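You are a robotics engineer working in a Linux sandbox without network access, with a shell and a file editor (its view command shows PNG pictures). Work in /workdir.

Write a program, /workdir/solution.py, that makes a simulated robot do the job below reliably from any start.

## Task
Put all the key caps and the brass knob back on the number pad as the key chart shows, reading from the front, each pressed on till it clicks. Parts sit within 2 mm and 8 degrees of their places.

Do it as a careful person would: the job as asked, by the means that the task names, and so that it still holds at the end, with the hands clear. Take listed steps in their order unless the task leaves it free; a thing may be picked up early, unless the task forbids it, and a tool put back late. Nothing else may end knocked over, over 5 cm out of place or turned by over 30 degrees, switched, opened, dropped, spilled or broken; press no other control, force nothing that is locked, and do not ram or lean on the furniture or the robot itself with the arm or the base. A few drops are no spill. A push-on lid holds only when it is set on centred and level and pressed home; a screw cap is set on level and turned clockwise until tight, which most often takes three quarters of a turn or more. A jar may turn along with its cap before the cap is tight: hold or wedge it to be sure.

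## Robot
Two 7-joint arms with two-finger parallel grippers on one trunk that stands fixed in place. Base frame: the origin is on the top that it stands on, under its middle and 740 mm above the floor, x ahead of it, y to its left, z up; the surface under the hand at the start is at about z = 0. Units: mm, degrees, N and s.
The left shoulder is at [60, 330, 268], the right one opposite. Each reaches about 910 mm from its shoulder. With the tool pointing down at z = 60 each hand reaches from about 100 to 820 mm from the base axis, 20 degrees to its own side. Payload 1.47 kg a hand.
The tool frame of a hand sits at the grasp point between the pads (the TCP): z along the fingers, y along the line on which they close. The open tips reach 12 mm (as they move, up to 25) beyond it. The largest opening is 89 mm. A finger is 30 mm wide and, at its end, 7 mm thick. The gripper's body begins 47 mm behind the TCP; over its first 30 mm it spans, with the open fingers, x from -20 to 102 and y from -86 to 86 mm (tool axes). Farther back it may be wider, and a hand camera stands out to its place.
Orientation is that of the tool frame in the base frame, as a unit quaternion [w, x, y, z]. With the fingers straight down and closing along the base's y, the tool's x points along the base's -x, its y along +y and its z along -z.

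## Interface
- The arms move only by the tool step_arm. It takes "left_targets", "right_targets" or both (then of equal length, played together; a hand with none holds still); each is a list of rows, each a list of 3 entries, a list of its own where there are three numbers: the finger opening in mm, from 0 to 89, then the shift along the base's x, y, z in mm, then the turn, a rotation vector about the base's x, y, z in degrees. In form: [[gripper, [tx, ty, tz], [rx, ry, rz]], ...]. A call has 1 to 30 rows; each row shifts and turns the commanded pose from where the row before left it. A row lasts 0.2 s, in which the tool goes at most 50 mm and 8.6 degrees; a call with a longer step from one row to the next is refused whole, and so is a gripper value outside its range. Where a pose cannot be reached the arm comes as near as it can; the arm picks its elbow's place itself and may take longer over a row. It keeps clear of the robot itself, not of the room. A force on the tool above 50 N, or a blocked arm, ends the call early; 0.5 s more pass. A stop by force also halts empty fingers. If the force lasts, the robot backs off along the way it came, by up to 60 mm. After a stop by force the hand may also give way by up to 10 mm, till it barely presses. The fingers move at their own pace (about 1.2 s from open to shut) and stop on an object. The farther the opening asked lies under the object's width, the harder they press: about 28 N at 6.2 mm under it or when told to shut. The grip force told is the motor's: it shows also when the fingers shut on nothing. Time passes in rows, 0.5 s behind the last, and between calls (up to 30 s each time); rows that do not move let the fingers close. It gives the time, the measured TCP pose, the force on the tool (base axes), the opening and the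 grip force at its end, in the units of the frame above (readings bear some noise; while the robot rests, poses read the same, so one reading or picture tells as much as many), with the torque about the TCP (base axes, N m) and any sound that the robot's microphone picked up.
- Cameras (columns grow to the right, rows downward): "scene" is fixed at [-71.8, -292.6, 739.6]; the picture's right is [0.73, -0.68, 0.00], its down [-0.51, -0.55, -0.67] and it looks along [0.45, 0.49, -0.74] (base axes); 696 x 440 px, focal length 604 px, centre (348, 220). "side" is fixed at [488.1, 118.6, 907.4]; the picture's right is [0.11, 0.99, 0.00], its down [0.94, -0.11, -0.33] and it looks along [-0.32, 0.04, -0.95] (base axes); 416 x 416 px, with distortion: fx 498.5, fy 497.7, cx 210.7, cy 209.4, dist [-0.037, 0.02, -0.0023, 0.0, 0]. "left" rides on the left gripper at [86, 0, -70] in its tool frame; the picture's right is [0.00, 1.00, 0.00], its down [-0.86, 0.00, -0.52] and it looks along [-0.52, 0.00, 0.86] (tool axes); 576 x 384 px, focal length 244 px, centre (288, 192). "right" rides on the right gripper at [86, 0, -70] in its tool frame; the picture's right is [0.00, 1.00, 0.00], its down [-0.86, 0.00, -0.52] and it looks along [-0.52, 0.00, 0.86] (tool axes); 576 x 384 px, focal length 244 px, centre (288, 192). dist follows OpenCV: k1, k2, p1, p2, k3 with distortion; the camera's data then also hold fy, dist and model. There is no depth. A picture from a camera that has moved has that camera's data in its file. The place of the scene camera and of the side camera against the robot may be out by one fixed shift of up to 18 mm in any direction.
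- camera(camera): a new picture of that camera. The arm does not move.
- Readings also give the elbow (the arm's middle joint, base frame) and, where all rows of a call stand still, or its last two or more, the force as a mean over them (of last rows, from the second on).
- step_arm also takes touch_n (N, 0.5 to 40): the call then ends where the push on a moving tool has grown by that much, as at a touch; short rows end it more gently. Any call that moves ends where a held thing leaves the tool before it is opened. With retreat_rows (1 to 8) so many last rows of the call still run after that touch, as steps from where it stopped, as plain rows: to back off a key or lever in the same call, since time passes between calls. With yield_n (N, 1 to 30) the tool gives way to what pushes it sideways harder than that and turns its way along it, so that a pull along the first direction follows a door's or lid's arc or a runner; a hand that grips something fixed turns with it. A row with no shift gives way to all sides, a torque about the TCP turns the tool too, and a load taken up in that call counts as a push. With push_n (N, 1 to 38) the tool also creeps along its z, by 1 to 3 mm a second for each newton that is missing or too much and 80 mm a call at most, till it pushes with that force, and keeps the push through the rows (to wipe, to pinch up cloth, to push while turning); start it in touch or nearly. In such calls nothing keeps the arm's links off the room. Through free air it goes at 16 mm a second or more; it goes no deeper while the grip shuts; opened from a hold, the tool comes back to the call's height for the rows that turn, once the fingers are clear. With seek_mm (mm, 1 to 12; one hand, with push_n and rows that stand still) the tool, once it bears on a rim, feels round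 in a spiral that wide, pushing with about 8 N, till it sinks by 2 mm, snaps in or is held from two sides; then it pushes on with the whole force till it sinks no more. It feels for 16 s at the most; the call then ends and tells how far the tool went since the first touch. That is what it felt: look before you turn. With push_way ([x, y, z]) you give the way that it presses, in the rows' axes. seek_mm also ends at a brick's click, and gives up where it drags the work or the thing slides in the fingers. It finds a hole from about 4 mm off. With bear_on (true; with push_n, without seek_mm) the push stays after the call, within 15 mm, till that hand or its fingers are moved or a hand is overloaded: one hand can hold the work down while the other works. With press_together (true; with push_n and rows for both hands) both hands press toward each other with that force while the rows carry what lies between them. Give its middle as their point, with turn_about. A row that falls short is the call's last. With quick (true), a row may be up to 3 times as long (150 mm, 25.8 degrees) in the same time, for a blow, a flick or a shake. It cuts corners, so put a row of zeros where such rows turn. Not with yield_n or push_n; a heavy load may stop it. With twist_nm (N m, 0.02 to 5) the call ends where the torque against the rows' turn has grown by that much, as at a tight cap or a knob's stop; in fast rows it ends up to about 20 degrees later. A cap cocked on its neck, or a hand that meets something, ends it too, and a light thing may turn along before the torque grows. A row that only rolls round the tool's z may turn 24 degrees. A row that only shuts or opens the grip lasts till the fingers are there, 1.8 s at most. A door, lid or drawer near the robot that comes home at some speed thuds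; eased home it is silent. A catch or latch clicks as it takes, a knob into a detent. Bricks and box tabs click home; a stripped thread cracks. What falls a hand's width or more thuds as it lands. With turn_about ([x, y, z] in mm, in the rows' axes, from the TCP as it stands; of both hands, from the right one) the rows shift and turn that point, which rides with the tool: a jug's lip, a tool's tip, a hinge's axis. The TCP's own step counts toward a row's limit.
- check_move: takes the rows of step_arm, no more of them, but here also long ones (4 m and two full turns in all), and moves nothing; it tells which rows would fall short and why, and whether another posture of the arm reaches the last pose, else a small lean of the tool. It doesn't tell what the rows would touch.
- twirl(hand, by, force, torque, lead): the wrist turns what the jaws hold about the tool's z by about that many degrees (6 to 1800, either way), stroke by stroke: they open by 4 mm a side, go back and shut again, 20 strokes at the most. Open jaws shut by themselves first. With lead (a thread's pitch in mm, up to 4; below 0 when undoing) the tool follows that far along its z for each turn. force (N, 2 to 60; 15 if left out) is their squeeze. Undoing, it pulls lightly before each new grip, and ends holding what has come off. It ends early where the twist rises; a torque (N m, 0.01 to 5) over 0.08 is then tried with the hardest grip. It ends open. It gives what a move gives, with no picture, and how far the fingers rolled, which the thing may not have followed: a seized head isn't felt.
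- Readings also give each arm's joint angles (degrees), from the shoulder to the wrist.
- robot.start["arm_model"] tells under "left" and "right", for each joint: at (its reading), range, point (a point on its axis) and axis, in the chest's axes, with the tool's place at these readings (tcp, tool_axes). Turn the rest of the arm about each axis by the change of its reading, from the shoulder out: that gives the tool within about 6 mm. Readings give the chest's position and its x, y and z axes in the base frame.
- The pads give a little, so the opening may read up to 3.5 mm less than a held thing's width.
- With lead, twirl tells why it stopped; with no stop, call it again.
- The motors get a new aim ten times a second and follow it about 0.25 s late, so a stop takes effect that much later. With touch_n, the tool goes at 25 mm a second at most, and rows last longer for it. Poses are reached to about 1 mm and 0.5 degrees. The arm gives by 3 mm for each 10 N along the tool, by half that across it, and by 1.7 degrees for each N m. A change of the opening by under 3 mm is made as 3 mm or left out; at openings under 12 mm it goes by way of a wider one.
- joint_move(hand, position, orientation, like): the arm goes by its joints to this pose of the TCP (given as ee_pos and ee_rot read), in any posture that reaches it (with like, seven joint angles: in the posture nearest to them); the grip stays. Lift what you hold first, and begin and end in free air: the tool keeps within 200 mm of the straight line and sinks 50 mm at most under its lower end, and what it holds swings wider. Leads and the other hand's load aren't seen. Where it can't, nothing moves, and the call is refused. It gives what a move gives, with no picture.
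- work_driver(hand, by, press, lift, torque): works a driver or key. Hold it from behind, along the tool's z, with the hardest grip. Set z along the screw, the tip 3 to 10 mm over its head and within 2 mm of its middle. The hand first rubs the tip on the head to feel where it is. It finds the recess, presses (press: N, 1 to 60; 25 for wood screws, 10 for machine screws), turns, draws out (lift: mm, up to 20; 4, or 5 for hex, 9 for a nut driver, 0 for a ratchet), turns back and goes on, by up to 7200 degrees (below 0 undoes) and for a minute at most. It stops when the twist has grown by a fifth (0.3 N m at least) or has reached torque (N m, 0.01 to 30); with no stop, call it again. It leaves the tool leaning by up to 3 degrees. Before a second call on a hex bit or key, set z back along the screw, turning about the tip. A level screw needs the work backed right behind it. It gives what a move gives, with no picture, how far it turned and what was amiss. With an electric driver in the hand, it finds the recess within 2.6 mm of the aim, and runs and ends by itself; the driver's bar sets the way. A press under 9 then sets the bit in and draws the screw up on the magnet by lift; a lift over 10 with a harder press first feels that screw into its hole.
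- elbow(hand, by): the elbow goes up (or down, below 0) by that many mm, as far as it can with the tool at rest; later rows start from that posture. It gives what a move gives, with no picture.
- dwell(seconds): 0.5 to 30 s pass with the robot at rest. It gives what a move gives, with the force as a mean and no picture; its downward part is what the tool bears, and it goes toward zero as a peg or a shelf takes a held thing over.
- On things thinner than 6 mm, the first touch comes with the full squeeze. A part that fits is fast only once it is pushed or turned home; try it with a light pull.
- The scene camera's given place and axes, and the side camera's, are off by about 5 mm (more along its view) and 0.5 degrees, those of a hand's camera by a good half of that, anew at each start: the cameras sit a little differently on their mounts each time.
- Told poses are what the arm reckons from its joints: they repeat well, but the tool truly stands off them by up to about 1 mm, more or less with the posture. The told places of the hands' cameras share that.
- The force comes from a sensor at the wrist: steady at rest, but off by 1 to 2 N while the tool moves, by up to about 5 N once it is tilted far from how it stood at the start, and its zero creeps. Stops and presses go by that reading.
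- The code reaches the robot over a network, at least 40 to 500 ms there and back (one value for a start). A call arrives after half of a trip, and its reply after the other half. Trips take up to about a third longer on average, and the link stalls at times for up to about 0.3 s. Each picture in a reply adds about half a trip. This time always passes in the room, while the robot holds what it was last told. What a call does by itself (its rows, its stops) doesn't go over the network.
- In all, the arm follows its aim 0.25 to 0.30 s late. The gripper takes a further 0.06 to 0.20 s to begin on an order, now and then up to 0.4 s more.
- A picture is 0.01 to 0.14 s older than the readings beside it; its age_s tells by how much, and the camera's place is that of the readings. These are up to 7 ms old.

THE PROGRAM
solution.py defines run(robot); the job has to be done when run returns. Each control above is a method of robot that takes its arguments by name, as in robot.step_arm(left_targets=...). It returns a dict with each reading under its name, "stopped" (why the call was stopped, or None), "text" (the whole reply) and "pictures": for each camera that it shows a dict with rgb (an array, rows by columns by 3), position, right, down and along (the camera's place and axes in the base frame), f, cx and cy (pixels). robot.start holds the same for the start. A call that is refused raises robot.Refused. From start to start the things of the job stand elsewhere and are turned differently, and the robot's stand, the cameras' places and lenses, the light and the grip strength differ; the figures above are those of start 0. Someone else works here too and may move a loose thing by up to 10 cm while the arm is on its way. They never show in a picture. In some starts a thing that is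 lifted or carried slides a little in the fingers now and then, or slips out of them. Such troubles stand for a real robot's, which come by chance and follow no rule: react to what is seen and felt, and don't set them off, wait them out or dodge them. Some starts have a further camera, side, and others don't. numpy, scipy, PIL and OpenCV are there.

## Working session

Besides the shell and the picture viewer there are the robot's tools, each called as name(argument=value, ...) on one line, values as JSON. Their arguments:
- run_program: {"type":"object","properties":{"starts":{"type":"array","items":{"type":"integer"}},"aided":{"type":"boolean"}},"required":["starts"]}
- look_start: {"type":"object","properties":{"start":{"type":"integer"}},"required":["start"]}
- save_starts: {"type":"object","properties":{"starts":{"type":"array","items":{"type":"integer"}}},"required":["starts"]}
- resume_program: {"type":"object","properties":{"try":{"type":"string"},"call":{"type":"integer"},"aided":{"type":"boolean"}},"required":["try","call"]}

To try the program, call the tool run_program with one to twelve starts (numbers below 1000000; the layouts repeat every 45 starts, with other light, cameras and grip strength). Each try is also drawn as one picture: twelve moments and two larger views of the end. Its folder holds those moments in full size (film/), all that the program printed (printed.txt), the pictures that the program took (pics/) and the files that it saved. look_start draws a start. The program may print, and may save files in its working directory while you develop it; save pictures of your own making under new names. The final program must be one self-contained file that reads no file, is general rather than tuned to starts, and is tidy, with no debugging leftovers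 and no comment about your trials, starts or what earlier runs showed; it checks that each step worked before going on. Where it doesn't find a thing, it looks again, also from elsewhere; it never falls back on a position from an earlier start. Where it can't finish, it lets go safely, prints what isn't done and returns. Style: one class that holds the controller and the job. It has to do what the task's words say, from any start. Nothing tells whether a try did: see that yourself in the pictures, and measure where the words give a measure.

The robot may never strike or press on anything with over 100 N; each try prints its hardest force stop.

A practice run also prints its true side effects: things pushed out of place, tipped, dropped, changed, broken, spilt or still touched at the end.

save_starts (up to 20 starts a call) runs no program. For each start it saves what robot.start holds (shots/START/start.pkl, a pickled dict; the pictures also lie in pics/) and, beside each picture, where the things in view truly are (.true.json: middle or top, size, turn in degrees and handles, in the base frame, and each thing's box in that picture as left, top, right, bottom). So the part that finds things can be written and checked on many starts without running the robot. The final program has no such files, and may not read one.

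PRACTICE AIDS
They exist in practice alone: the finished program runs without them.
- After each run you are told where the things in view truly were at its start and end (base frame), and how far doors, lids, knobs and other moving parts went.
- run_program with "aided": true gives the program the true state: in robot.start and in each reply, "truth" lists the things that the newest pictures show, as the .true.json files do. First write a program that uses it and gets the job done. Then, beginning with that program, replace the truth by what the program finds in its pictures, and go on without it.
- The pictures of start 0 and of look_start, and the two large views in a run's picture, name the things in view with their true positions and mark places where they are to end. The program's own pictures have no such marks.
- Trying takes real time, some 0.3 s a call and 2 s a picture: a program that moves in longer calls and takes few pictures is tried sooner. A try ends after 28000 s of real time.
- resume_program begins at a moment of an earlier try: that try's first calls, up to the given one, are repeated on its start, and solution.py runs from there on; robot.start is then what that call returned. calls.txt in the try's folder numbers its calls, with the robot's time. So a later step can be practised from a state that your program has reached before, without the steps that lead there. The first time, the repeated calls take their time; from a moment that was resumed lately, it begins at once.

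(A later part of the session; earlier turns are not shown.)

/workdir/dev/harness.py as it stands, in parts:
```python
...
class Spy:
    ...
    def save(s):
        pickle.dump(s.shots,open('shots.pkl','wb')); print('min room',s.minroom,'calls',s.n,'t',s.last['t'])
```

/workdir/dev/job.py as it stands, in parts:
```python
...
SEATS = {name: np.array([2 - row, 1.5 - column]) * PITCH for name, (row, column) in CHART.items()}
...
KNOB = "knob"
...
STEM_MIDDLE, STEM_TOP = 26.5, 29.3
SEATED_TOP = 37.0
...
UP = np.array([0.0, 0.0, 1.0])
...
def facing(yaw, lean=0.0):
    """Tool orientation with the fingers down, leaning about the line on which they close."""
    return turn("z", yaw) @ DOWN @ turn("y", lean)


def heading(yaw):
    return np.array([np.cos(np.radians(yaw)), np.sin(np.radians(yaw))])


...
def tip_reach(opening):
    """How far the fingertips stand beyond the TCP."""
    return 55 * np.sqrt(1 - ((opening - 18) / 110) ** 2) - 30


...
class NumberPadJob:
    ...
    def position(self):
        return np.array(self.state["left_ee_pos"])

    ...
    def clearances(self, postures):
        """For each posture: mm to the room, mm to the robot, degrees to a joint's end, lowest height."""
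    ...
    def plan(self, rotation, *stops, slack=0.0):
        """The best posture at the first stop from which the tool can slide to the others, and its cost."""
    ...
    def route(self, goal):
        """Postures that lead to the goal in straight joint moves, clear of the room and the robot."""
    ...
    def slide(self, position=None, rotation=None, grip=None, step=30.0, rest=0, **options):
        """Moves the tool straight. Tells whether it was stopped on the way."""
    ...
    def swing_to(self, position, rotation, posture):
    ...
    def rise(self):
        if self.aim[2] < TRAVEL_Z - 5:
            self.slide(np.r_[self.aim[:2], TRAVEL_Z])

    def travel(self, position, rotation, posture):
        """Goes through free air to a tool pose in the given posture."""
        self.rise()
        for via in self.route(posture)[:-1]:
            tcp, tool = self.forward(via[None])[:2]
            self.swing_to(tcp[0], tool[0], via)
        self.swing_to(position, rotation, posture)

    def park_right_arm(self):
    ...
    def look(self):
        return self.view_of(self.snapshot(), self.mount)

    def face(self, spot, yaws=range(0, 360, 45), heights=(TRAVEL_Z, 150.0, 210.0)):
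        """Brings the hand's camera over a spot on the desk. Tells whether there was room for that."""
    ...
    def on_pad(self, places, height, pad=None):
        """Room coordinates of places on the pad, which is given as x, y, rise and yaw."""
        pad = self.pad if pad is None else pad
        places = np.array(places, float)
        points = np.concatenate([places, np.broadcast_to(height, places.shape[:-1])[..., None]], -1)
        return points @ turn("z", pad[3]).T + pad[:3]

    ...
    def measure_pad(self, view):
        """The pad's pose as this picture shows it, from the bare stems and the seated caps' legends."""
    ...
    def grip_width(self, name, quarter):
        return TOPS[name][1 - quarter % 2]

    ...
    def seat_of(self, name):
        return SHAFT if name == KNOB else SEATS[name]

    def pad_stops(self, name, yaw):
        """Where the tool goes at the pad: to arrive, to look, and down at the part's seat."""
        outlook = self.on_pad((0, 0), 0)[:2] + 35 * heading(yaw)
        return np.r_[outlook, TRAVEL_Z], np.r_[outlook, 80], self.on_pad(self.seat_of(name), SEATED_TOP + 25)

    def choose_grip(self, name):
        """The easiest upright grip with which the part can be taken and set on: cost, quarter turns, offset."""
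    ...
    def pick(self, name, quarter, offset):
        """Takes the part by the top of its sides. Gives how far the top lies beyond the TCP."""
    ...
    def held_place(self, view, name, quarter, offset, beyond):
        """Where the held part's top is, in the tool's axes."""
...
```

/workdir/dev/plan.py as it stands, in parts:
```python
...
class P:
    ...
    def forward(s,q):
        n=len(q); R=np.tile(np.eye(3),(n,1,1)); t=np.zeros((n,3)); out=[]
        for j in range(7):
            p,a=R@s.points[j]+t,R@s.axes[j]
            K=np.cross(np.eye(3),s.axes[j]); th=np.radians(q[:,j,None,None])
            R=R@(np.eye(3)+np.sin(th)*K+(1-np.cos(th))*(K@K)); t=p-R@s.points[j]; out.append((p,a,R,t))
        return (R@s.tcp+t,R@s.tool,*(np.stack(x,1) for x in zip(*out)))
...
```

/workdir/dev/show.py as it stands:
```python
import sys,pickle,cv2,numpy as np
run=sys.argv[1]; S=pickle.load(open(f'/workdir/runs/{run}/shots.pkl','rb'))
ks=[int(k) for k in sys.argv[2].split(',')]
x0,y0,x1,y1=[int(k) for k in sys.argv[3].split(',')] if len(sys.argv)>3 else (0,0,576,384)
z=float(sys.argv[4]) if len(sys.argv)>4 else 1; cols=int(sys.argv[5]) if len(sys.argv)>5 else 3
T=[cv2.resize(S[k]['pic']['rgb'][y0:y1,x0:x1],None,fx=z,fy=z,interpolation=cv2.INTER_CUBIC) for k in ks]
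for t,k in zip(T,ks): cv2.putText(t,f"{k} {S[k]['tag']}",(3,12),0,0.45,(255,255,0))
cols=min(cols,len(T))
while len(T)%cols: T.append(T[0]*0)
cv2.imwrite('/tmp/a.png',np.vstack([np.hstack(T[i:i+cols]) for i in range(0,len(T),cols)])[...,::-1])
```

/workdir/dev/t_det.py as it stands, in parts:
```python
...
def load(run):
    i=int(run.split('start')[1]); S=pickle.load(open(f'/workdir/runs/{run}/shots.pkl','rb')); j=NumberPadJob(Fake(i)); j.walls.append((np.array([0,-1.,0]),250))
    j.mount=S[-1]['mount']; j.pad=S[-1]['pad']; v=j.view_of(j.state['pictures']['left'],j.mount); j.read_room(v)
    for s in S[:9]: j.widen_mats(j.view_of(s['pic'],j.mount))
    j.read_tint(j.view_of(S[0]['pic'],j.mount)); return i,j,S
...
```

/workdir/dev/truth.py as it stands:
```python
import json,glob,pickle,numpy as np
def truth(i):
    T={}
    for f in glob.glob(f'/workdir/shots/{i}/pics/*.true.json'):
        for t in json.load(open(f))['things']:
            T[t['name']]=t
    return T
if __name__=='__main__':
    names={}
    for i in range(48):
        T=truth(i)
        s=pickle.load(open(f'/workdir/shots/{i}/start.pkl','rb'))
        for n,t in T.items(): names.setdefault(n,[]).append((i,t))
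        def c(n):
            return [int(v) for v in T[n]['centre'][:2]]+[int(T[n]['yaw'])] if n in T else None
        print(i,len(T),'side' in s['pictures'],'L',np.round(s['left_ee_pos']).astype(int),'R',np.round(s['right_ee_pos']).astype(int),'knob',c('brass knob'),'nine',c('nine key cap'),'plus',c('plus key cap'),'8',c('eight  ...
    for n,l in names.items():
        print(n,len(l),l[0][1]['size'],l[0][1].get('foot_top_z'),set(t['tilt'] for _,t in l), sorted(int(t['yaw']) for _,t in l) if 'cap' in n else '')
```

View /tmp/a.png

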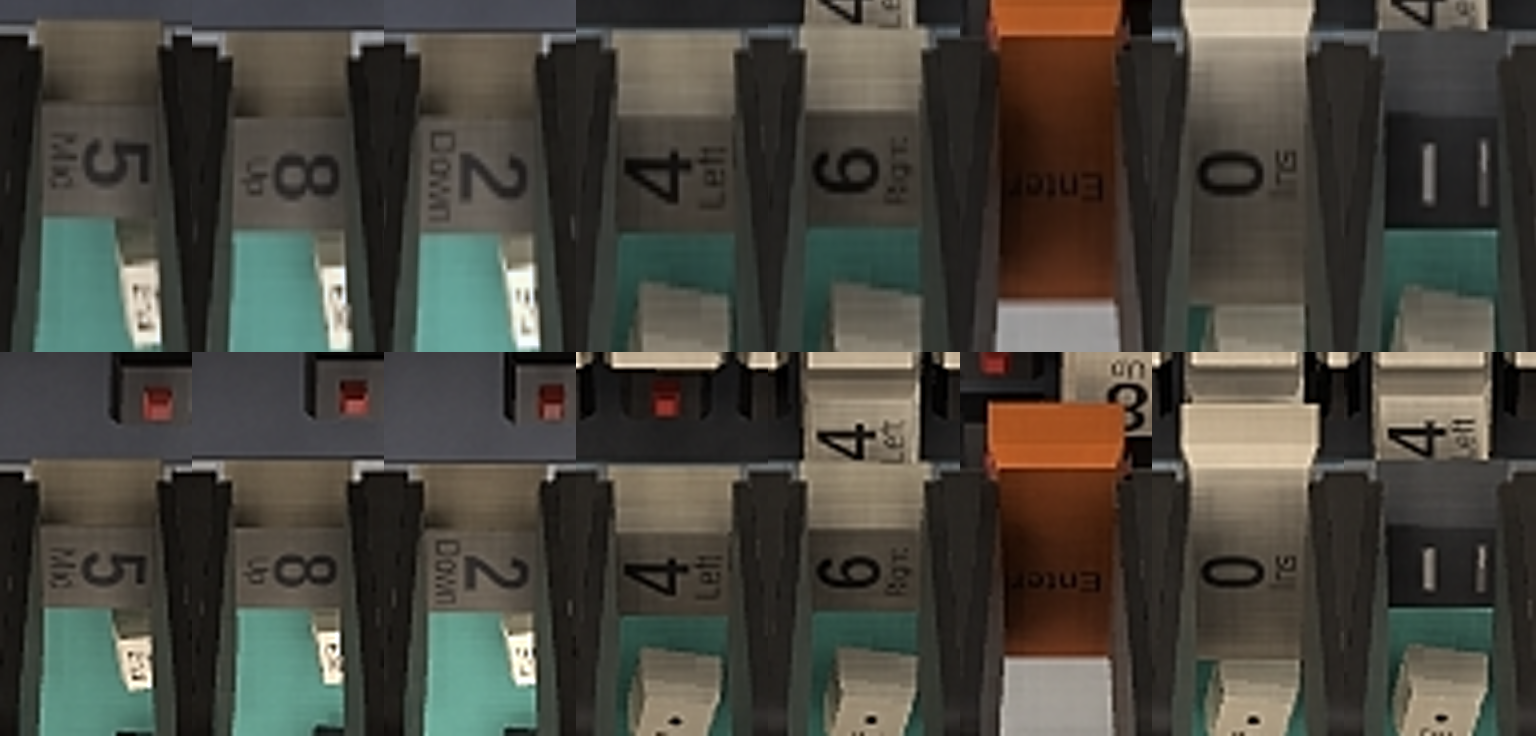

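```bash
cd /workdir && cat > solution.py <<'E'
import sys
sys.path.insert(0,'/workdir/dev')
import job
from job import *
from harness import Spy
import t_det
from truth import truth
def run(robot):
    i,j,S=t_det.load('013_start30')
    spy=Spy(robot); spy.job=j; j.robot=spy; j.state=robot.start; j.aim,j.aim_rot=j.position,j.rotation; j.grip=0
    j.seated=set(['five','eight','two','four','six','enter','zero','minus'])
    for k,t in truth(30).items():
        n='knob' if 'knob' in k else k.split()[0]
        if n not in j.seated: j.loose[n]=(0.95,np.r_[t['centre'][:2],19 if n=='knob' else 16],t['yaw'])
    def txt(): return [x for x in j.state['text'].split('\n') if not x.startswith(('left_','right_','chest','t:','left joints','right joints'))]
    try:
        for name,err in [('knob',(0,0)),('lock',(2.2,0)),('seven',(0,2.5)),('one',(0,3.5)),('times',(2.8,0))]:
            job.GRIP_DEPTH=7 if name=='knob' else 2.8
            cost,quarter,offset=j.choose_grip(name); print(name,round(cost,2),quarter,offset,'call',spy.n)
            spy.tag='pick '+name; beyond=j.pick(name,quarter,offset); spy.tag='set '+name
            yaw=j.pad[3]-90+90*quarter; stops=j.pad_stops(name,yaw)
            j.travel(stops[0],facing(yaw),j.plan(facing(yaw),*stops)[1]); j.slide(stops[1])
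            view=j.look(); pad=j.measure_pad(view); held=j.held_place(view,name,quarter,offset,beyond)
            if name=='knob': held=np.array([0,0,beyond])
            rot=facing(pad[3]-90+90*quarter); h=15 if name==KNOB else 12
            landing=j.on_pad(j.seat_of(name)+err,STEM_TOP+h,pad)-rot@held
            j.slide(np.r_[landing[:2],80],rot); j.slide(landing+4*UP,touch_n=4)
            j.slide(j.aim-16*UP,step=0.7,touch_n=2); print('  sunk',np.round(j.position-landing,2),j.state['left_wrist_force'],txt())
            j.slide(grip=j.grip_width(name,quarter)+12,rest=2); j.slide(np.r_[landing[:2]+25*heading(yaw),72],step=4); spy.tag='rel '+name; j.look()
            top=j.on_pad(j.seat_of(name),SEATED_TOP,pad)
            j.slide(top+(tip_reach(0)+14)*UP,grip=0,rest=2)
            j.slide(top+(tip_reach(0)-8)*UP,step=0.8,touch_n=2); print('  first',round(j.position[2]-tip_reach(0)-pad[2],2),txt())
            if name=='knob':
                for f in (12,20,30,38):
                    j.slide(rest=6,push_n=f); print('  press',f,round(j.position[2]-tip_reach(0)-pad[2],2),txt())
                    if 'snap' in j.state['text']: break
            else:
                j.slide(rest=6,push_n=16,seek_mm=4); print('  seek',np.round(j.position-top-tip_reach(0)*UP,2),txt())
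            j.slide(j.aim+20*UP); j.aim=j.position; print(j.position)
            j.slide(np.r_[landing[:2]+25*heading(yaw),75],grip=30); spy.tag='pressed '+name; j.look()
            j.seated.add(name)
            if name=='knob': j.seated.remove(name)
    finally: spy.save()
E
```

```text
(no output)
```

resume_program(try="013_start30", call=281, aided=true)

```text
start 30: the program crashed; ended at 454 s after 4 calls; force stops 0; side effects: none; picture: runs/015_start30/film.png
truly, at the start (base frame, mm): brass knob middle [254.0, -52.0, 12.0], turned 86.0 degrees; lock key cap middle [351.0, 340.0, 10.0], turned -115.0 degrees; divide key cap middle [323.0, -11.0, 10.0], turned -100.0 degrees; times key cap middle [404.0, 279.0, 10.0], turned -105.0 degrees; minus key cap middle [389.0, -16.0, 10.0], turned -89.0 degrees; seven key cap middle [319.0, -57.0, 10.0], turned 176.0 degrees; eight key cap middle [385.0, -62.0, 10.0], turned -4.0 degrees; nine key cap middle [434.0, 332.0, 10.0], turned -63.0 degrees; plus key cap middle [288.0, 357.0, 10.0], turned -105.0 degrees; four key cap middle [276.0, 313.0, 10.0], turned -99.0 degrees; five key cap middle [257.0, -6.0, 10.0], turned -84.0 degrees; six key cap middle [340.0, 296.0, 10.0], turned -93.0 degrees; one key cap middle [326.0, 35.0, 10.0], turned -86.0 degrees; two key cap middle [392.0, 234.0, 10.0], turned -113.0 degrees; three key cap middle [406.0, 37.0, 10.0], turned 93.0 degrees; enter key cap middle [260.0, 40.0, 10.0], turned -94.0 degrees
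truly, at the end (base frame, mm): brass knob middle [254.0, -52.0, 12.0], turned 86.0 degrees; lock key cap middle [351.0, 340.0, 10.0], turned -115.0 degrees; divide key cap middle [323.0, -11.0, 10.0], turned -100.0 degrees; times key cap middle [404.0, 279.0, 10.0], turned -105.0 degrees; minus key cap middle [357.0, 102.0, 31.0], turned -94.0 degrees; seven key cap middle [319.0, -57.0, 10.0], turned 176.0 degrees; eight key cap middle [341.0, 141.0, 31.0], turned -94.0 degrees; nine key cap middle [434.0, 332.0, 10.0], turned -63.0 degrees; plus key cap middle [288.0, 357.0, 10.0], turned -105.0 degrees; four key cap middle [323.0, 161.0, 32.0], turned -94.0 degrees; five key cap middle [322.0, 143.0, 31.0], turned -94.0 degrees; six key cap middle [320.0, 124.0, 31.0], turned -94.0 degrees; one key cap middle [326.0, 35.0, 10.0], turned -86.0 degrees; two key cap middle [303.0, 144.0, 31.0], turned -95.0 degrees; three key cap middle [406.0, 37.0, 10.0], turned 93.0 degrees; enter key cap middle [290.0, 107.0, 31.0], turned -94.0 degrees
knob 0.41 1 0 call 0
min room 99 calls 4 t 453.5
Traceback (most recent call last):
  File "solution.py", line 20, in run
    spy.tag='pick '+name; beyond=j.pick(name,quarter,offset); spy.tag='set '+name
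                                 ~~~~~~^^^^^^^^^^^^^^^^^^^^^
  File "/workdir/dev/job.py", line 815, in pick
    raise Setback("it has been moved")
job.Setback: it has been moved
```

```bash
cd /workdir && sed -i "s/19 if n=='knob' else 16\],t\['yaw'\])/19 if n=='knob' else 16],0 if n=='knob' else t['yaw'])/" solution.py
```

```text
(no output)
```

resume_program(try="013_start30", call=281, aided=true)

```text
start 30: the program crashed; ended at 533 s after 53 calls; force stops 0; side effects: np lock is still touched; picture: runs/016_start30/film.png
truly, at the start (base frame, mm): brass knob middle [254.0, -52.0, 12.0], turned 86.0 degrees; lock key cap middle [351.0, 340.0, 10.0], turned -115.0 degrees; divide key cap middle [323.0, -11.0, 10.0], turned -100.0 degrees; times key cap middle [404.0, 279.0, 10.0], turned -105.0 degrees; minus key cap middle [389.0, -16.0, 10.0], turned -89.0 degrees; seven key cap middle [319.0, -57.0, 10.0], turned 176.0 degrees; eight key cap middle [385.0, -62.0, 10.0], turned -4.0 degrees; nine key cap middle [434.0, 332.0, 10.0], turned -63.0 degrees; plus key cap middle [288.0, 357.0, 10.0], turned -105.0 degrees; four key cap middle [276.0, 313.0, 10.0], turned -99.0 degrees; five key cap middle [257.0, -6.0, 10.0], turned -84.0 degrees; six key cap middle [340.0, 296.0, 10.0], turned -93.0 degrees; one key cap middle [326.0, 35.0, 10.0], turned -86.0 degrees; two key cap middle [392.0, 234.0, 10.0], turned -113.0 degrees; three key cap middle [406.0, 37.0, 10.0], turned 93.0 degrees; enter key cap middle [260.0, 40.0, 10.0], turned -94.0 degrees
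truly, at the end (base frame, mm): brass knob middle [384.0, 100.0, 31.0], turned -26.0 degrees; lock key cap middle [471.0, -80.0, 154.0], turned 37.0 degrees; divide key cap middle [323.0, -11.0, 10.0], turned -100.0 degrees; times key cap middle [404.0, 279.0, 10.0], turned -105.0 degrees; minus key cap middle [357.0, 102.0, 31.0], turned -94.0 degrees; seven key cap middle [319.0, -57.0, 10.0], turned 176.0 degrees; eight key cap middle [341.0, 141.0, 31.0], turned -94.0 degrees; nine key cap middle [434.0, 332.0, 10.0], turned -63.0 degrees; plus key cap middle [288.0, 357.0, 10.0], turned -105.0 degrees; four key cap middle [323.0, 161.0, 32.0], turned -94.0 degrees; five key cap middle [322.0, 143.0, 31.0], turned -94.0 degrees; six key cap middle [320.0, 124.0, 31.0], turned -94.0 degrees; one key cap middle [326.0, 35.0, 10.0], turned -86.0 degrees; two key cap middle [303.0, 144.0, 31.0], turned -95.0 degrees; three key cap middle [406.0, 37.0, 10.0], turned 93.0 degrees; enter key cap middle [290.0, 107.0, 31.0], turned -94.0 degrees
knob 0.34 1 0 call 0
   top 20.44 depth 7.74 opening 20.1
   pad 10 [ 1.16 -0.7  -0.05 -0.11] 0.21
   held 0.97 [ 0.57  0.28 17.26] 20.1
  sunk [-0.02 -0.22  1.24] [0.8, 0.3, 0.1] ["stopped in row 6 (left hand): the force on the tool changed by as much as was asked; the commanded pose now lies on the row's line, as far along as the tool got"]
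  first 45.14 ["stopped in row 9 (left hand): the force on the tool changed by as much as was asked; the commanded pose now lies on the row's line, as far along as the tool got"]
  press 12 44.14 []
  press 20 43.94 []
  press 30 43.84 []
  press 38 43.64 []
[384.2  99.   71.6]
lock 0.6 1 0 call 33
   top 15.74 depth 2.32 opening 15.3
min room 45 calls 52 t 532.8
Traceback (most recent call last):
  File "/workdir/dev/job.py", line 346, in swing_to
    self.state = self.robot.joint_move(hand="left", position=position.tolist(),
                 ~~~~~~~~~~~~~~~~~~~~~^^^^^^^^^^^^^^^^^^^^^^^^^^^^^^^^^^^^^^^^^
  File "/workdir/dev/harness.py", line 10, in call
    r=f(**kw); s.n+=1
Refused: it found no way there; nothing moved

During handling of the above exception, another exception occurred:

Traceback (most recent call last):
  File "solution.py", line 22, in run
    j.travel(stops[0],facing(yaw),j.plan(facing(yaw),*stops)[1]); j.slide(stops[1])
    ~~~~~~~~^^^^^^^^^^^^^^^^^^^^^^^^^^^^^^^^^^^^^^^^^^^^^^^^^^^^
  File "/workdir/dev/job.py", line 365, in travel
    self.swing_to(position, rotation, posture)
    ~~~~~~~~~~~~~^^^^^^^^^^^^^^^^^^^^^^^^^^^^^
  File "/workdir/dev/job.py", line 349, in swing_to
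    raise Setback(f"the arm refused a move ({refusal})")
job.Setback: the arm refused a move (it found no way there; nothing moved)
```

```bash
cd /workdir && cut -c1-190 runs/016_start30/log.txt | sed -n '14,60p' | grep -v "^3[5-9]\|^4[0-6]"; python dev/show.py 016_start30 1,2,3 190,100,390,300 2.6
```

```text
14 step_ t 468.2 [253.3, -55.1, 37.7] F [0.7, 0.7, -0.3] op 20.1 28.3 q [ -86  -42  135  103 -141  -50  120]  cl [70 15 33  8] 
15 step_ t 469.6 [252.1, -54.7, 105.0] F [0.6, 0.4, -0.4] op 20.1 28.1 q [ -82  -37  130  101 -146  -57  124]  cl [67 26 28 75] 
16 joint t 473.2 [354.4, 130.8, 104.8] F [0.7, 0.2, -0.5] op 20.1 28.3 q [ -90  -35  105  122 -137  -55  -12] 2 cl [136  69  37  75] 
17 step_ t 474.2 [354.3, 130.3, 79.7] F [0.7, 0.5, -0.4] op 20.1 27.7 q [ -92  -37  109  123 -134  -52  -15]  cl [123  69  41  50] 
18 PICTURE 1 set knob
19 step_ t 475.8 [383.5, 98.6, 79.1] F [0.6, 0.8, -0.7] op 20.1 28.1 q [ -97  -43  112  113 -130  -57  -13]  cl [97 68 37 49] 
20 step_ t 477.4 [383.5, 98.5, 65.8] F [0.6, 0.2, -0.4] op 20.1 28.0 q [ -98  -44  114  113 -129  -56  -14]  cl [90 69 38 36] 
21 step_ t 479.4 [383.6, 98.3, 63.3] F [0.8, 0.3, 0.1] op 20.1 27.3 q [ -98  -45  114  114 -129  -56  -14]  cl [89 69 38 33] ['stopped in row 6 (left hand): the force on the tool changed by 
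22 step_ t 481.1 [383.6, 98.3, 63.3] F [0.6, 0.0, 0.0] op 31.5 0.2 q [ -98  -45  114  114 -129  -56  -14]  cl [89 69 38 33] 
23 step_ t 483.4 [409.0, 97.5, 71.5] F [0.7, 0.4, -0.2] op 31.5 0.0 q [-102  -47  114  108 -128  -59  -14]  cl [71 82 35 42] 
24 PICTURE 2 rel knob
25 step_ t 485.2 [384.4, 99.6, 75.5] F [0.6, 0.3, -0.3] op 0.0 22.6 q [ -97  -44  112  113 -129  -58  -14]  cl [94 67 37 45] 
26 step_ t 487.9 [384.1, 99.0, 69.9] F [0.8, 0.5, 0.3] op 0.0 22.8 q [ -97  -45  113  113 -129  -57  -14]  cl [92 67 37 40] ['stopped in row 9 (left hand): the force on the tool changed by a
27 step_ t 490.0 [384.5, 99.3, 68.9] F [-2.0, 2.1, 12.0] op 0.0 21.8 q [ -98  -45  113  113 -128  -57  -14]  cl [91 68 37 39] 
28 step_ t 492.2 [384.5, 99.8, 68.7] F [-4.3, 3.0, 21.5] op 0.0 22.0 q [ -98  -45  113  113 -128  -57  -15]  cl [91 68 37 39] 
29 step_ t 494.4 [384.4, 99.7, 68.6] F [-6.6, 3.9, 30.9] op 0.0 21.8 q [ -98  -45  113  113 -128  -57  -15]  cl [91 68 37 39] 
30 step_ t 496.6 [384.3, 99.8, 68.4] F [-8.4, 4.7, 37.7] op 0.0 22.1 q [ -98  -45  113  113 -128  -57  -15]  cl [91 68 37 39] 
31 step_ t 497.6 [384.2, 99.0, 71.6] F [0.6, 0.4, -0.2] op 0.0 22.9 q [ -97  -45  112  113 -128  -58  -14]  cl [93 65 36 42] 
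32 step_ t 499.1 [408.0, 96.7, 74.8] F [0.5, 0.5, -0.3] op 30.0 0.0 q [-101  -48  113  107 -128  -61  -14]  cl [74 78 34 45] 
33 PICTURE 3 pressed knob
34 step_ t 500.7 [408.1, 96.5, 105.9] F [0.8, 0.3, -0.4] op 30.0 0.2 q [ -99  -47  109  106 -130  -64  -13]  cl [89 75 30 76] 
47 step_ t 523.9 [351.1, 339.9, 37.7] F [0.7, 0.8, 0.0] op 24.9 0.1 q [-71 -33  80 160  56  40 112]  cl [45 28 20  8] 
48 step_ t 524.9 [351.1, 339.8, 37.7] F [0.7, 0.7, -0.2] op 24.9 0.1 q [-71 -33  80 160  56  40 112]  cl [45 28 20  8] 
49 step_ t 526.7 [351.3, 339.7, 38.4] F [0.5, 0.7, 0.9] op 15.3 17.4 q [-71 -33  80 160  56  40 112]  cl [46 28 20  9] 
50 step_ t 528.1 [350.4, 339.1, 105.7] F [0.6, 0.7, -0.7] op 15.3 17.4 q [-60 -45  61 158  47  57 116]  cl [46 27 22 76] 
51 joint t 530.0 [469.8, 260.9, 252.8] F [0.8, -0.1, -0.4] op 15.3 17.5 q [-50 -40  62 134  11  54 100] 0 cl [104  54  46 222] 
52 joint t 532.8 [449.4, -76.6, 174.7] F [1.0, 0.5, -0.5] op 15.3 17.1 q [-57 -29 100 133 -52   0  43] 2 cl [ 77  62  47 145] 
```

View /tmp/a.png

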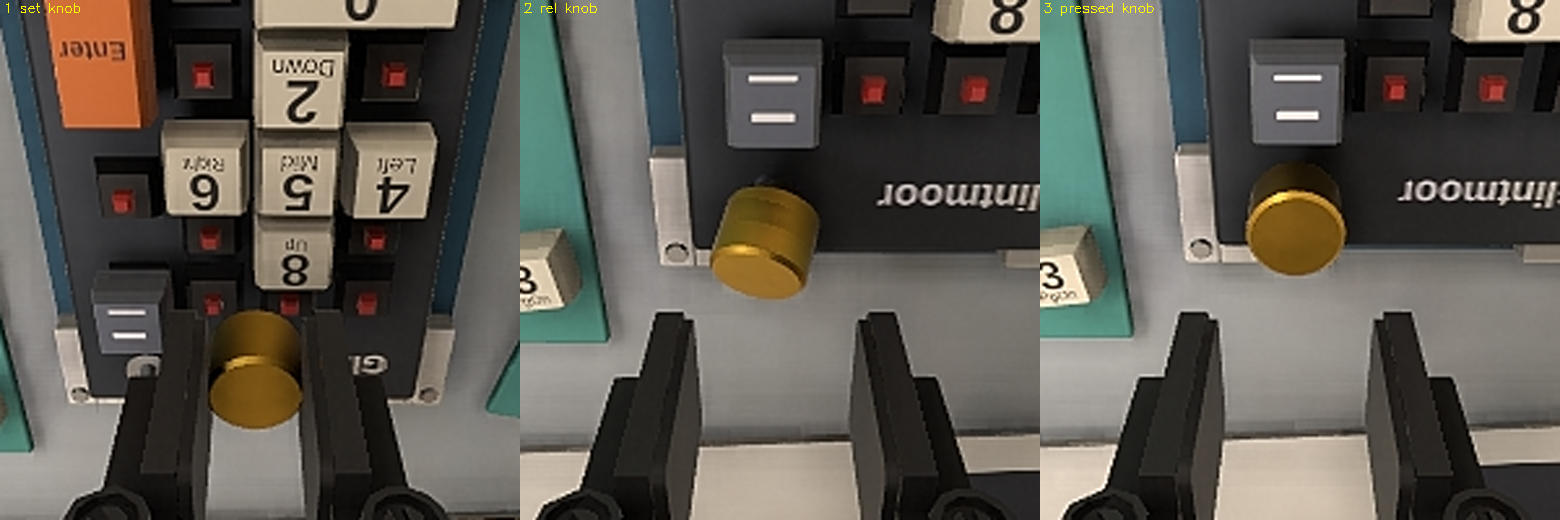

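```bash
cd /workdir && cat > /tmp/t.py <<'E'
import sys; sys.path.insert(0,'/workdir/dev')
from t_det import *
np.set_printoptions(suppress=True,precision=0,linewidth=200)
i,j,S=load('013_start30'); print(j.limits.T)
j.state=dict(j.state); j.state['left_joint angles']=[-60,-45,61,158,47,57,116]
yaw=j.pad[3]; c,g=j.plan(facing(yaw),*j.pad_stops('lock',yaw)); print(c,g)
r=j.route(g); print(r)
a=np.array([-57,-29,100,133,-52,0,43.])
for b in r[2:3]:
    W=np.linspace(a,b,9); f=j.forward(W); print(np.c_[f[0],np.degrees(np.arccos(-f[1][:,2,2])),np.array(j.clearances(W)).T])
W=np.linspace(j.joints,g,9); f=j.forward(W); print(np.c_[f[0],np.degrees(np.arccos(-f[1][:,2,2])),np.array(j.clearances(W)).T])
E
python /tmp/t.py
```

```text
[[-175. -116. -175.   -3. -175.  -95. -175.]
 [ 175.  118.  175.  181.  175.  178.  175.]]
0.322948338926456 [ -91.  -33.  108.  121. -140.  -54.  -10.]
[array([-50., -40.,  62., 134.,  11.,  54., 100.]), array([-57., -28., 100., 132., -56.,   1.,  46.]), array([ -91.,  -33.,  108.,  121., -140.,  -54.,  -10.])]
[[450. -77. 176.  49.  77.  63.  48. 147.]
 [449. -83. 172.  48.  76.  60.  49. 142.]
 [443. -81. 161.  46.  77.  57.  51. 131.]
 [432. -70. 147.  42.  80.  55.  52. 116.]
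 [419. -48. 131.  36.  85.  56.  54. 100.]
 [404. -16. 116.  29.  92.  58.  55.  85.]
 [387.  26. 105.  20. 103.  63.  54.  74.]
 [371.  75. 101.  11. 118.  69.  46.  70.]
 [355. 130. 105.   0. 136.  77.  35.  76.]]
[[358. 340. 113.   1.  46.  29.  23.  83.]
 [405. 396. 148.  24.  -6.  28.  28. 118.]
 [480. 396. 191.  43.   7.  30.  32. 165.]
 [551. 338. 216.  54.  16.  35.  37. 190.]
 [588. 244. 208.  57. -21.  42.  41. 180.]
 [573. 149. 173.  51. -26.  50.  46. 142.]
 [511.  90. 130.  38.   4.  58.  50.  98.]
 [427.  84. 101.  20.  66.  68.  55.  70.]
 [355. 130. 105.   0. 136.  77.  35.  76.]]
```

```bash
cd /workdir && tail -4 runs/016_start30/calls.txt; cp solution.py dev/exp_miss.py; cat > solution.py <<'E'
import sys
sys.path.insert(0,'/workdir/dev')
import job
from job import *
from harness import Spy
import t_det
def run(robot):
    i,j,S=t_det.load('013_start30')
    spy=Spy(robot); spy.job=j; j.robot=spy; j.state=robot.start; j.aim,j.aim_rot=j.position,j.rotation; j.grip=7.8
    print(j.joints)
    a=j.joints; g=np.array([-91.,-33,108,121,-140,-54,-10])
    def go(q):
        tcp,tool=j.forward(q[None])[:2]
        try: j.swing_to(tcp[0],tool[0],q); print('ok',j.joints-q); return True
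        except Setback as e: print(e); return False
    for f in (1,0.75,0.5,0.25,0.1):
        print(f)
        if go(a+f*(g-a)): break
    go(g)
    print(j.state['right_ee_pos'],j.state['right_elbow'])
E
```

```text
330 526.7 s step_arm
331 528.1 s step_arm
332 530.0 s joint_move
333 532.8 s joint_move
```

resume_program(try="016_start30", call=333)

```text
start 30: the program ran to its end; ended at 535 s after 5 calls; force stops 0; side effects: np lock is still touched; picture: runs/017_start30/film.png
truly, at the start (base frame, mm): brass knob middle [254.0, -52.0, 12.0], turned 86.0 degrees; lock key cap middle [351.0, 340.0, 10.0], turned -115.0 degrees; divide key cap middle [323.0, -11.0, 10.0], turned -100.0 degrees; times key cap middle [404.0, 279.0, 10.0], turned -105.0 degrees; minus key cap middle [389.0, -16.0, 10.0], turned -89.0 degrees; seven key cap middle [319.0, -57.0, 10.0], turned 176.0 degrees; eight key cap middle [385.0, -62.0, 10.0], turned -4.0 degrees; nine key cap middle [434.0, 332.0, 10.0], turned -63.0 degrees; plus key cap middle [288.0, 357.0, 10.0], turned -105.0 degrees; four key cap middle [276.0, 313.0, 10.0], turned -99.0 degrees; five key cap middle [257.0, -6.0, 10.0], turned -84.0 degrees; six key cap middle [340.0, 296.0, 10.0], turned -93.0 degrees; one key cap middle [326.0, 35.0, 10.0], turned -86.0 degrees; two key cap middle [392.0, 234.0, 10.0], turned -113.0 degrees; three key cap middle [406.0, 37.0, 10.0], turned 93.0 degrees; enter key cap middle [260.0, 40.0, 10.0], turned -94.0 degrees
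truly, at the end (base frame, mm): brass knob middle [384.0, 100.0, 31.0], turned -26.0 degrees; lock key cap middle [462.0, -88.0, 141.0], turned -3.0 degrees; divide key cap middle [323.0, -11.0, 10.0], turned -100.0 degrees; times key cap middle [404.0, 279.0, 10.0], turned -105.0 degrees; minus key cap middle [357.0, 102.0, 31.0], turned -94.0 degrees; seven key cap middle [319.0, -57.0, 10.0], turned 176.0 degrees; eight key cap middle [341.0, 141.0, 31.0], turned -94.0 degrees; nine key cap middle [434.0, 332.0, 10.0], turned -63.0 degrees; plus key cap middle [288.0, 357.0, 10.0], turned -105.0 degrees; four key cap middle [323.0, 161.0, 32.0], turned -94.0 degrees; five key cap middle [322.0, 143.0, 31.0], turned -94.0 degrees; six key cap middle [320.0, 124.0, 31.0], turned -94.0 degrees; one key cap middle [326.0, 35.0, 10.0], turned -86.0 degrees; two key cap middle [303.0, 144.0, 31.0], turned -95.0 degrees; three key cap middle [406.0, 37.0, 10.0], turned 93.0 degrees; enter key cap middle [290.0, 107.0, 31.0], turned -94.0 degrees
[-57.  -29.  100.  133.1 -52.9   0.   43.6]
1
the arm refused a move (it found no way there; nothing moved)
0.75
the arm refused a move (it found no way there; nothing moved)
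0.5
the arm refused a move (it found no way there; nothing moved)
0.25
ok [ 0.4   0.6   0.1   1.53  5.97  0.   -6.3 ]
the arm refused a move (it found no way there; nothing moved)
[340.1, -339.2, 340.0] [-74.1, -415.2, 520.1]
```

```bash
cd /workdir && ls runs/017_start30/film | tail -5; python -c "
from PIL import Image
im=Image.open('runs/017_start30/film.png'); print(im.size); w,h=im.size
im.crop((0,int(h*0.55),w,h)).save('/tmp/a.png')"
```

```text
07_521s.png
08_521s.png
09_521s.png
10_535s.png
11_535s.png
(1280, 1000)
```

View /tmp/a.png

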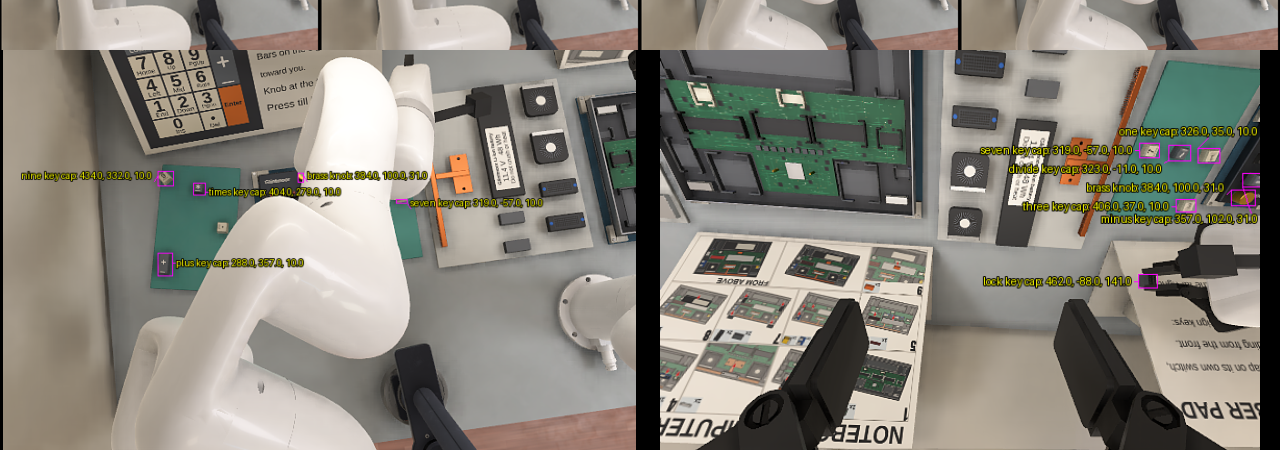

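```bash
cd /workdir && cat > solution.py <<'E'
import sys
sys.path.insert(0,'/workdir/dev')
import job
from job import *
from harness import Spy
import t_det
def run(robot):
    i,j,S=t_det.load('013_start30')
    spy=Spy(robot); spy.job=j; j.robot=spy; j.state=robot.start; j.aim,j.aim_rot=j.position,j.rotation
    W=j.walls[:]; j.park_right_arm(); j.walls=W; j.slide(grip=15,rest=2); print(W)
    def go(q):
        tcp,tool=j.forward(q[None])[:2]
        try: j.swing_to(tcp[0],tool[0],q); print('ok',np.abs(j.joints-q).max().round(),j.state['t']); return True
        except Setback as e: print(e); return False
    for yaw,xs in((0,(400,440,470,485)),(180,(360,400,440))):
      for x in xs:
        j.face(j.pad[:2],yaws=[yaw])
        p=np.array([x,130,105.]); c,q=j.plan(facing(yaw),p); print(yaw,x,round(c,1),np.array(j.clearances(q[None])).ravel().round(),end=' ')
        if c<9: go(q)
    a=np.array([-57,-29,100,133,-52,0,43.]); g=np.array([-91.,-33,108,121,-140,-54,-10])
    j.face(j.pad[:2],yaws=[0]); go(g)
    for f in (0.75,0.5,0.25,0): print(f,end=' '); go(a+f*(g-a))
    go(g)
    print('high'); up=np.array([0,10,0,-25,0,0,0]); print(j.forward(np.array([a+up,g+up]))[0],j.clearances(np.array([a+up,g+up])))
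E
```

```text
(no output)
```

run_program(starts=[30], aided=true)

```text
start 30: the program ran to its end; ended at 53 s after 24 calls; force stops 0; side effects: none; picture: runs/018_start30/film.png
truly, at the start (base frame, mm): brass knob middle [254.0, -52.0, 12.0], turned 86.0 degrees; lock key cap middle [351.0, 340.0, 10.0], turned -115.0 degrees; divide key cap middle [323.0, -11.0, 10.0], turned -100.0 degrees; times key cap middle [404.0, 279.0, 10.0], turned -105.0 degrees; minus key cap middle [389.0, -16.0, 10.0], turned -89.0 degrees; seven key cap middle [319.0, -57.0, 10.0], turned 176.0 degrees; eight key cap middle [385.0, -62.0, 10.0], turned -4.0 degrees; nine key cap middle [434.0, 332.0, 10.0], turned -63.0 degrees; plus key cap middle [288.0, 357.0, 10.0], turned -105.0 degrees; four key cap middle [276.0, 313.0, 10.0], turned -99.0 degrees; five key cap middle [257.0, -6.0, 10.0], turned -84.0 degrees; six key cap middle [340.0, 296.0, 10.0], turned -93.0 degrees; one key cap middle [326.0, 35.0, 10.0], turned -86.0 degrees; two key cap middle [392.0, 234.0, 10.0], turned -113.0 degrees; three key cap middle [406.0, 37.0, 10.0], turned 93.0 degrees; enter key cap middle [260.0, 40.0, 10.0], turned -94.0 degrees
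truly, at the end (base frame, mm): brass knob middle [254.0, -52.0, 12.0], turned 86.0 degrees; lock key cap middle [351.0, 340.0, 10.0], turned -115.0 degrees; divide key cap middle [323.0, -11.0, 10.0], turned -100.0 degrees; times key cap middle [404.0, 279.0, 10.0], turned -105.0 degrees; minus key cap middle [389.0, -16.0, 10.0], turned -89.0 degrees; seven key cap middle [319.0, -57.0, 10.0], turned 176.0 degrees; eight key cap middle [385.0, -62.0, 10.0], turned -4.0 degrees; nine key cap middle [434.0, 332.0, 10.0], turned -63.0 degrees; plus key cap middle [288.0, 357.0, 10.0], turned -105.0 degrees; four key cap middle [276.0, 313.0, 10.0], turned -99.0 degrees; five key cap middle [257.0, -6.0, 10.0], turned -84.0 degrees; six key cap middle [340.0, 296.0, 10.0], turned -93.0 degrees; one key cap middle [326.0, 35.0, 10.0], turned -86.0 degrees; two key cap middle [392.0, 234.0, 10.0], turned -113.0 degrees; three key cap middle [406.0, 37.0, 10.0], turned 93.0 degrees; enter key cap middle [260.0, 40.0, 10.0], turned -94.0 degrees
[(array([ 0., -1.,  0.]), 250), (array([0.07, 1.  , 0.  ]), np.float64(474.0233432343173)), (array([ 0.87, -0.02, -0.5 ]), np.float64(411.34569190776654))]
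0 400 0.1 [ 46. 178.  25.  75.] ok 0.0 13.2
0 440 0.1 [ 50. 177.  25.  75.] ok 0.0 16.0
0 470 0.1 [ 36. 179.  32.  75.] ok 1.0 18.9
0 485 0.8 [ 23. 178.  31.  75.] ok 1.0 22.4
180 360 0.1 [ 42. 158.  25.  75.] ok 2.0 27.8
180 400 0.1 [ 46. 178.  25.  75.] ok 3.0 30.7
180 440 0.5 [ 27. 180.  35.  75.] ok 2.0 33.8
ok 3.0 44.9
0.75 ok 2.0 46.3
0.5 ok 2.0 47.7
0.25 ok 2.0 49.0
0 ok 0.0 50.5
ok 2.0 53.2
high
[[ 460.13 -212.73  428.63]
 [ 459.32   12.57  282.03]] (array([  8.57, 126.11]), array([ 81.79, 112.53]), array([73., 35.]), array([389.7 , 252.11]))
```

```bash
cd /workdir && cat > /tmp/t.py <<'E'
import sys; sys.path.insert(0,'/workdir/dev')
from t_det import *
np.set_printoptions(suppress=True,precision=0,linewidth=200)
i,j,S=load('013_start30')
Q=np.array([[-60,-45,61,158,47,57,116],[-50,-40,62,134,11,54,100],[-57,-29,100,133,-52,0,43.],[-91.,-33,108,121,-140,-54,-10]])
for a,b in zip(Q,Q[1:]):
    W=np.linspace(a,b,9); f=j.forward(W); u=f[1][:,2,:]
    d=f[0]-f[0][0]; e=d[-1]/np.linalg.norm(d[-1])
    print(np.c_[f[0],f[0]+30*f[1][:,:,2],np.degrees(np.arccos(np.clip(u@u[0],-1,1))),np.linalg.norm(np.cross(d,e),axis=1),np.array(j.clearances(W)).T])
E
python /tmp/t.py
```

```text
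[[358. 340. 113. 359. 340.  83.   0.   0.  46.  29.  23.  83.]
 [373. 333. 127. 374. 335.  97.   3.   3.  57.  31.  26.  97.]
 [388. 326. 143. 389. 330. 113.   7.   6.  58.  35.  29. 112.]
 [403. 318. 159. 405. 323. 130.  10.   8.  61.  38.  32. 129.]
 [418. 309. 177. 421. 315. 148.  13.   9.  67.  41.  35. 147.]
 [433. 298. 197. 437. 306. 168.  17.   9.  75.  45.  38. 166.]
 [448. 287. 217. 453. 296. 189.  21.   7.  85.  48.  41. 186.]
 [462. 274. 239. 469. 285. 212.  25.   4.  98.  52.  44. 208.]
 [476. 260. 262. 484. 272. 235.  29.   0. 104.  55.  47. 232.]]
[[476. 260. 262. 484. 272. 235.   0.   0. 104.  55.  47. 232.]
 [498. 246. 262. 509. 259. 238.  10.  24.  84.  55.  47. 233.]
 [518. 220. 260. 532. 234. 238.  20.  46.  65.  56.  47. 233.]
 [533. 183. 255. 551. 196. 235.  28.  64.  48.  56.  47. 230.]
 [541. 136. 246. 561. 147. 227.  36.  76.  37.  57.  48. 221.]
 [538.  84. 233. 560.  91. 215.  43.  76.  33.  59.  48. 207.]
 [522.  28. 216. 545.  31. 198.  48.  65.  38.  60.  48. 189.]
 [493. -27. 196. 516. -28. 178.  52.  39.  52.  63.  48. 168.]
 [450. -77. 176. 472. -84. 156.  54.   0.  77.  63.  48. 147.]]
[[450. -77. 176. 472. -84. 156.   0.   0.  77.  63.  48. 147.]
 [450. -84. 172. 470. -92. 153.   9.   6.  76.  60.  50. 142.]
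 [443. -82. 163. 463. -92. 142.  18.  15.  77.  57.  51. 132.]
 [433. -71. 150. 450. -82. 127.  26.  25.  80.  56.  52. 118.]
 [421. -50. 134. 435. -61. 110.  33.  33.  85.  56.  54. 103.]
 [406. -18. 120. 417. -28.  94.  40.  37.  92.  59.  56.  88.]
 [390.  23. 109. 398.  16.  81.  44.  34. 103.  63.  54.  78.]
 [374.  72. 105. 378.  68.  75.  48.  22. 117.  70.  46.  74.]
 [359. 127. 109. 359. 127.  79.  49.   0. 134.  78.  35.  79.]]
```

```bash
cd /workdir && cat > solution.py <<'E'
import sys
sys.path.insert(0,'/workdir/dev')
import job
from job import *
from harness import Spy
import t_det
def run(robot):
    i,j,S=t_det.load('013_start30')
    spy=Spy(robot); spy.job=j; j.robot=spy; j.state=robot.start; j.aim,j.aim_rot=j.position,j.rotation; j.grip=7.8
    a=j.joints; g=np.array([-91.,-33,108,121,-140,-54,-10])
    def go(q):
        tcp,tool=j.forward(q[None])[:2]
        try: j.swing_to(tcp[0],tool[0],q); print('ok',np.round(j.joints-q)); return True
        except Setback as e: print('no',end=' '); return False
    at=0
    while at<8:
        for f in range(8,at,-1):
            print(at,f,end=' ')
            if go(a+f/8*(g-a)): at=f; break
        else: break
E
```

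```text
(no output)
```

resume_program(try="016_start30", call=333)

```text
start 30: the program ran to its end; ended at 540 s after 13 calls; force stops 0; side effects: np lock is still touched; picture: runs/019_start30/film.png
truly, at the start (base frame, mm): brass knob middle [254.0, -52.0, 12.0], turned 86.0 degrees; lock key cap middle [351.0, 340.0, 10.0], turned -115.0 degrees; divide key cap middle [323.0, -11.0, 10.0], turned -100.0 degrees; times key cap middle [404.0, 279.0, 10.0], turned -105.0 degrees; minus key cap middle [389.0, -16.0, 10.0], turned -89.0 degrees; seven key cap middle [319.0, -57.0, 10.0], turned 176.0 degrees; eight key cap middle [385.0, -62.0, 10.0], turned -4.0 degrees; nine key cap middle [434.0, 332.0, 10.0], turned -63.0 degrees; plus key cap middle [288.0, 357.0, 10.0], turned -105.0 degrees; four key cap middle [276.0, 313.0, 10.0], turned -99.0 degrees; five key cap middle [257.0, -6.0, 10.0], turned -84.0 degrees; six key cap middle [340.0, 296.0, 10.0], turned -93.0 degrees; one key cap middle [326.0, 35.0, 10.0], turned -86.0 degrees; two key cap middle [392.0, 234.0, 10.0], turned -113.0 degrees; three key cap middle [406.0, 37.0, 10.0], turned 93.0 degrees; enter key cap middle [260.0, 40.0, 10.0], turned -94.0 degrees
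truly, at the end (base frame, mm): brass knob middle [384.0, 100.0, 31.0], turned -26.0 degrees; lock key cap middle [360.0, 128.0, 79.0], turned -94.0 degrees; divide key cap middle [323.0, -11.0, 10.0], turned -100.0 degrees; times key cap middle [404.0, 279.0, 10.0], turned -105.0 degrees; minus key cap middle [357.0, 102.0, 31.0], turned -94.0 degrees; seven key cap middle [319.0, -57.0, 10.0], turned 176.0 degrees; eight key cap middle [341.0, 141.0, 31.0], turned -94.0 degrees; nine key cap middle [434.0, 332.0, 10.0], turned -63.0 degrees; plus key cap middle [288.0, 357.0, 10.0], turned -105.0 degrees; four key cap middle [323.0, 161.0, 32.0], turned -94.0 degrees; five key cap middle [322.0, 143.0, 31.0], turned -94.0 degrees; six key cap middle [320.0, 124.0, 31.0], turned -94.0 degrees; one key cap middle [326.0, 35.0, 10.0], turned -86.0 degrees; two key cap middle [303.0, 144.0, 31.0], turned -95.0 degrees; three key cap middle [406.0, 37.0, 10.0], turned 93.0 degrees; enter key cap middle [290.0, 107.0, 31.0], turned -94.0 degrees
0 8 no 0 7 no 0 6 no 0 5 no 0 4 no 0 3 no 0 2 ok [ 0.  0.  0.  2.  6.  0. -6.]
2 8 no 2 7 no 2 6 no 2 5 no 2 4 ok [ 0. -1. -1. -0.  0. -1.  0.]
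4 8 ok [ 1. -2. -2.  0.  3. -2. -3.]
```

```bash
cd /workdir && cat > solution.py <<'E'
import sys
sys.path.insert(0,'/workdir/dev')
from job import *
from harness import Spy
import t_det
def run(robot):
    i,j,S=t_det.load('013_start30')
    spy=Spy(robot); spy.job=j; j.robot=spy; j.state=robot.start; j.aim,j.aim_rot=j.position,j.rotation; j.grip=0
    try:
        rot=j.rotation; p0=j.position; q0=j.joints
        top=j.on_pad(SEATS['four'],37)
        def side(yaw):
            R=facing(yaw,25)
            p=top+np.r_[-25*heading(yaw),45]
            c,q=j.plan(R,np.r_[p[:2],120],p); print(c,np.array(j.clearances(q[None])).ravel())
            if c>4: return
            j.travel(np.r_[p[:2],120],R,q); j.slide(p,grip=70,rest=2,touch_n=4); j.look()
            print([t for t in spy.shots[-1]['truth'] if 'four' in str(t)])
        side(j.pad[3]); side(j.pad[3]-90)
        p=top+np.r_[7*heading(j.pad[3]+90),0]
        j.travel(np.r_[p[:2],105],rot,j.plan(rot,np.r_[p[:2],105])[1]); j.slide(grip=23,rest=1)
        j.slide(p+20*UP,touch_n=3); j.slide(grip=8,rest=2)
        for k in range(6):
            j.slide(j.aim+1*UP); print(j.position,j.state['left_wrist_force'],j.state['left_opening'],'heard' in j.state['text'])
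        j.slide(grip=23,rest=2); j.rise()
    finally: spy.save()
E
```

```text
(no output)
```

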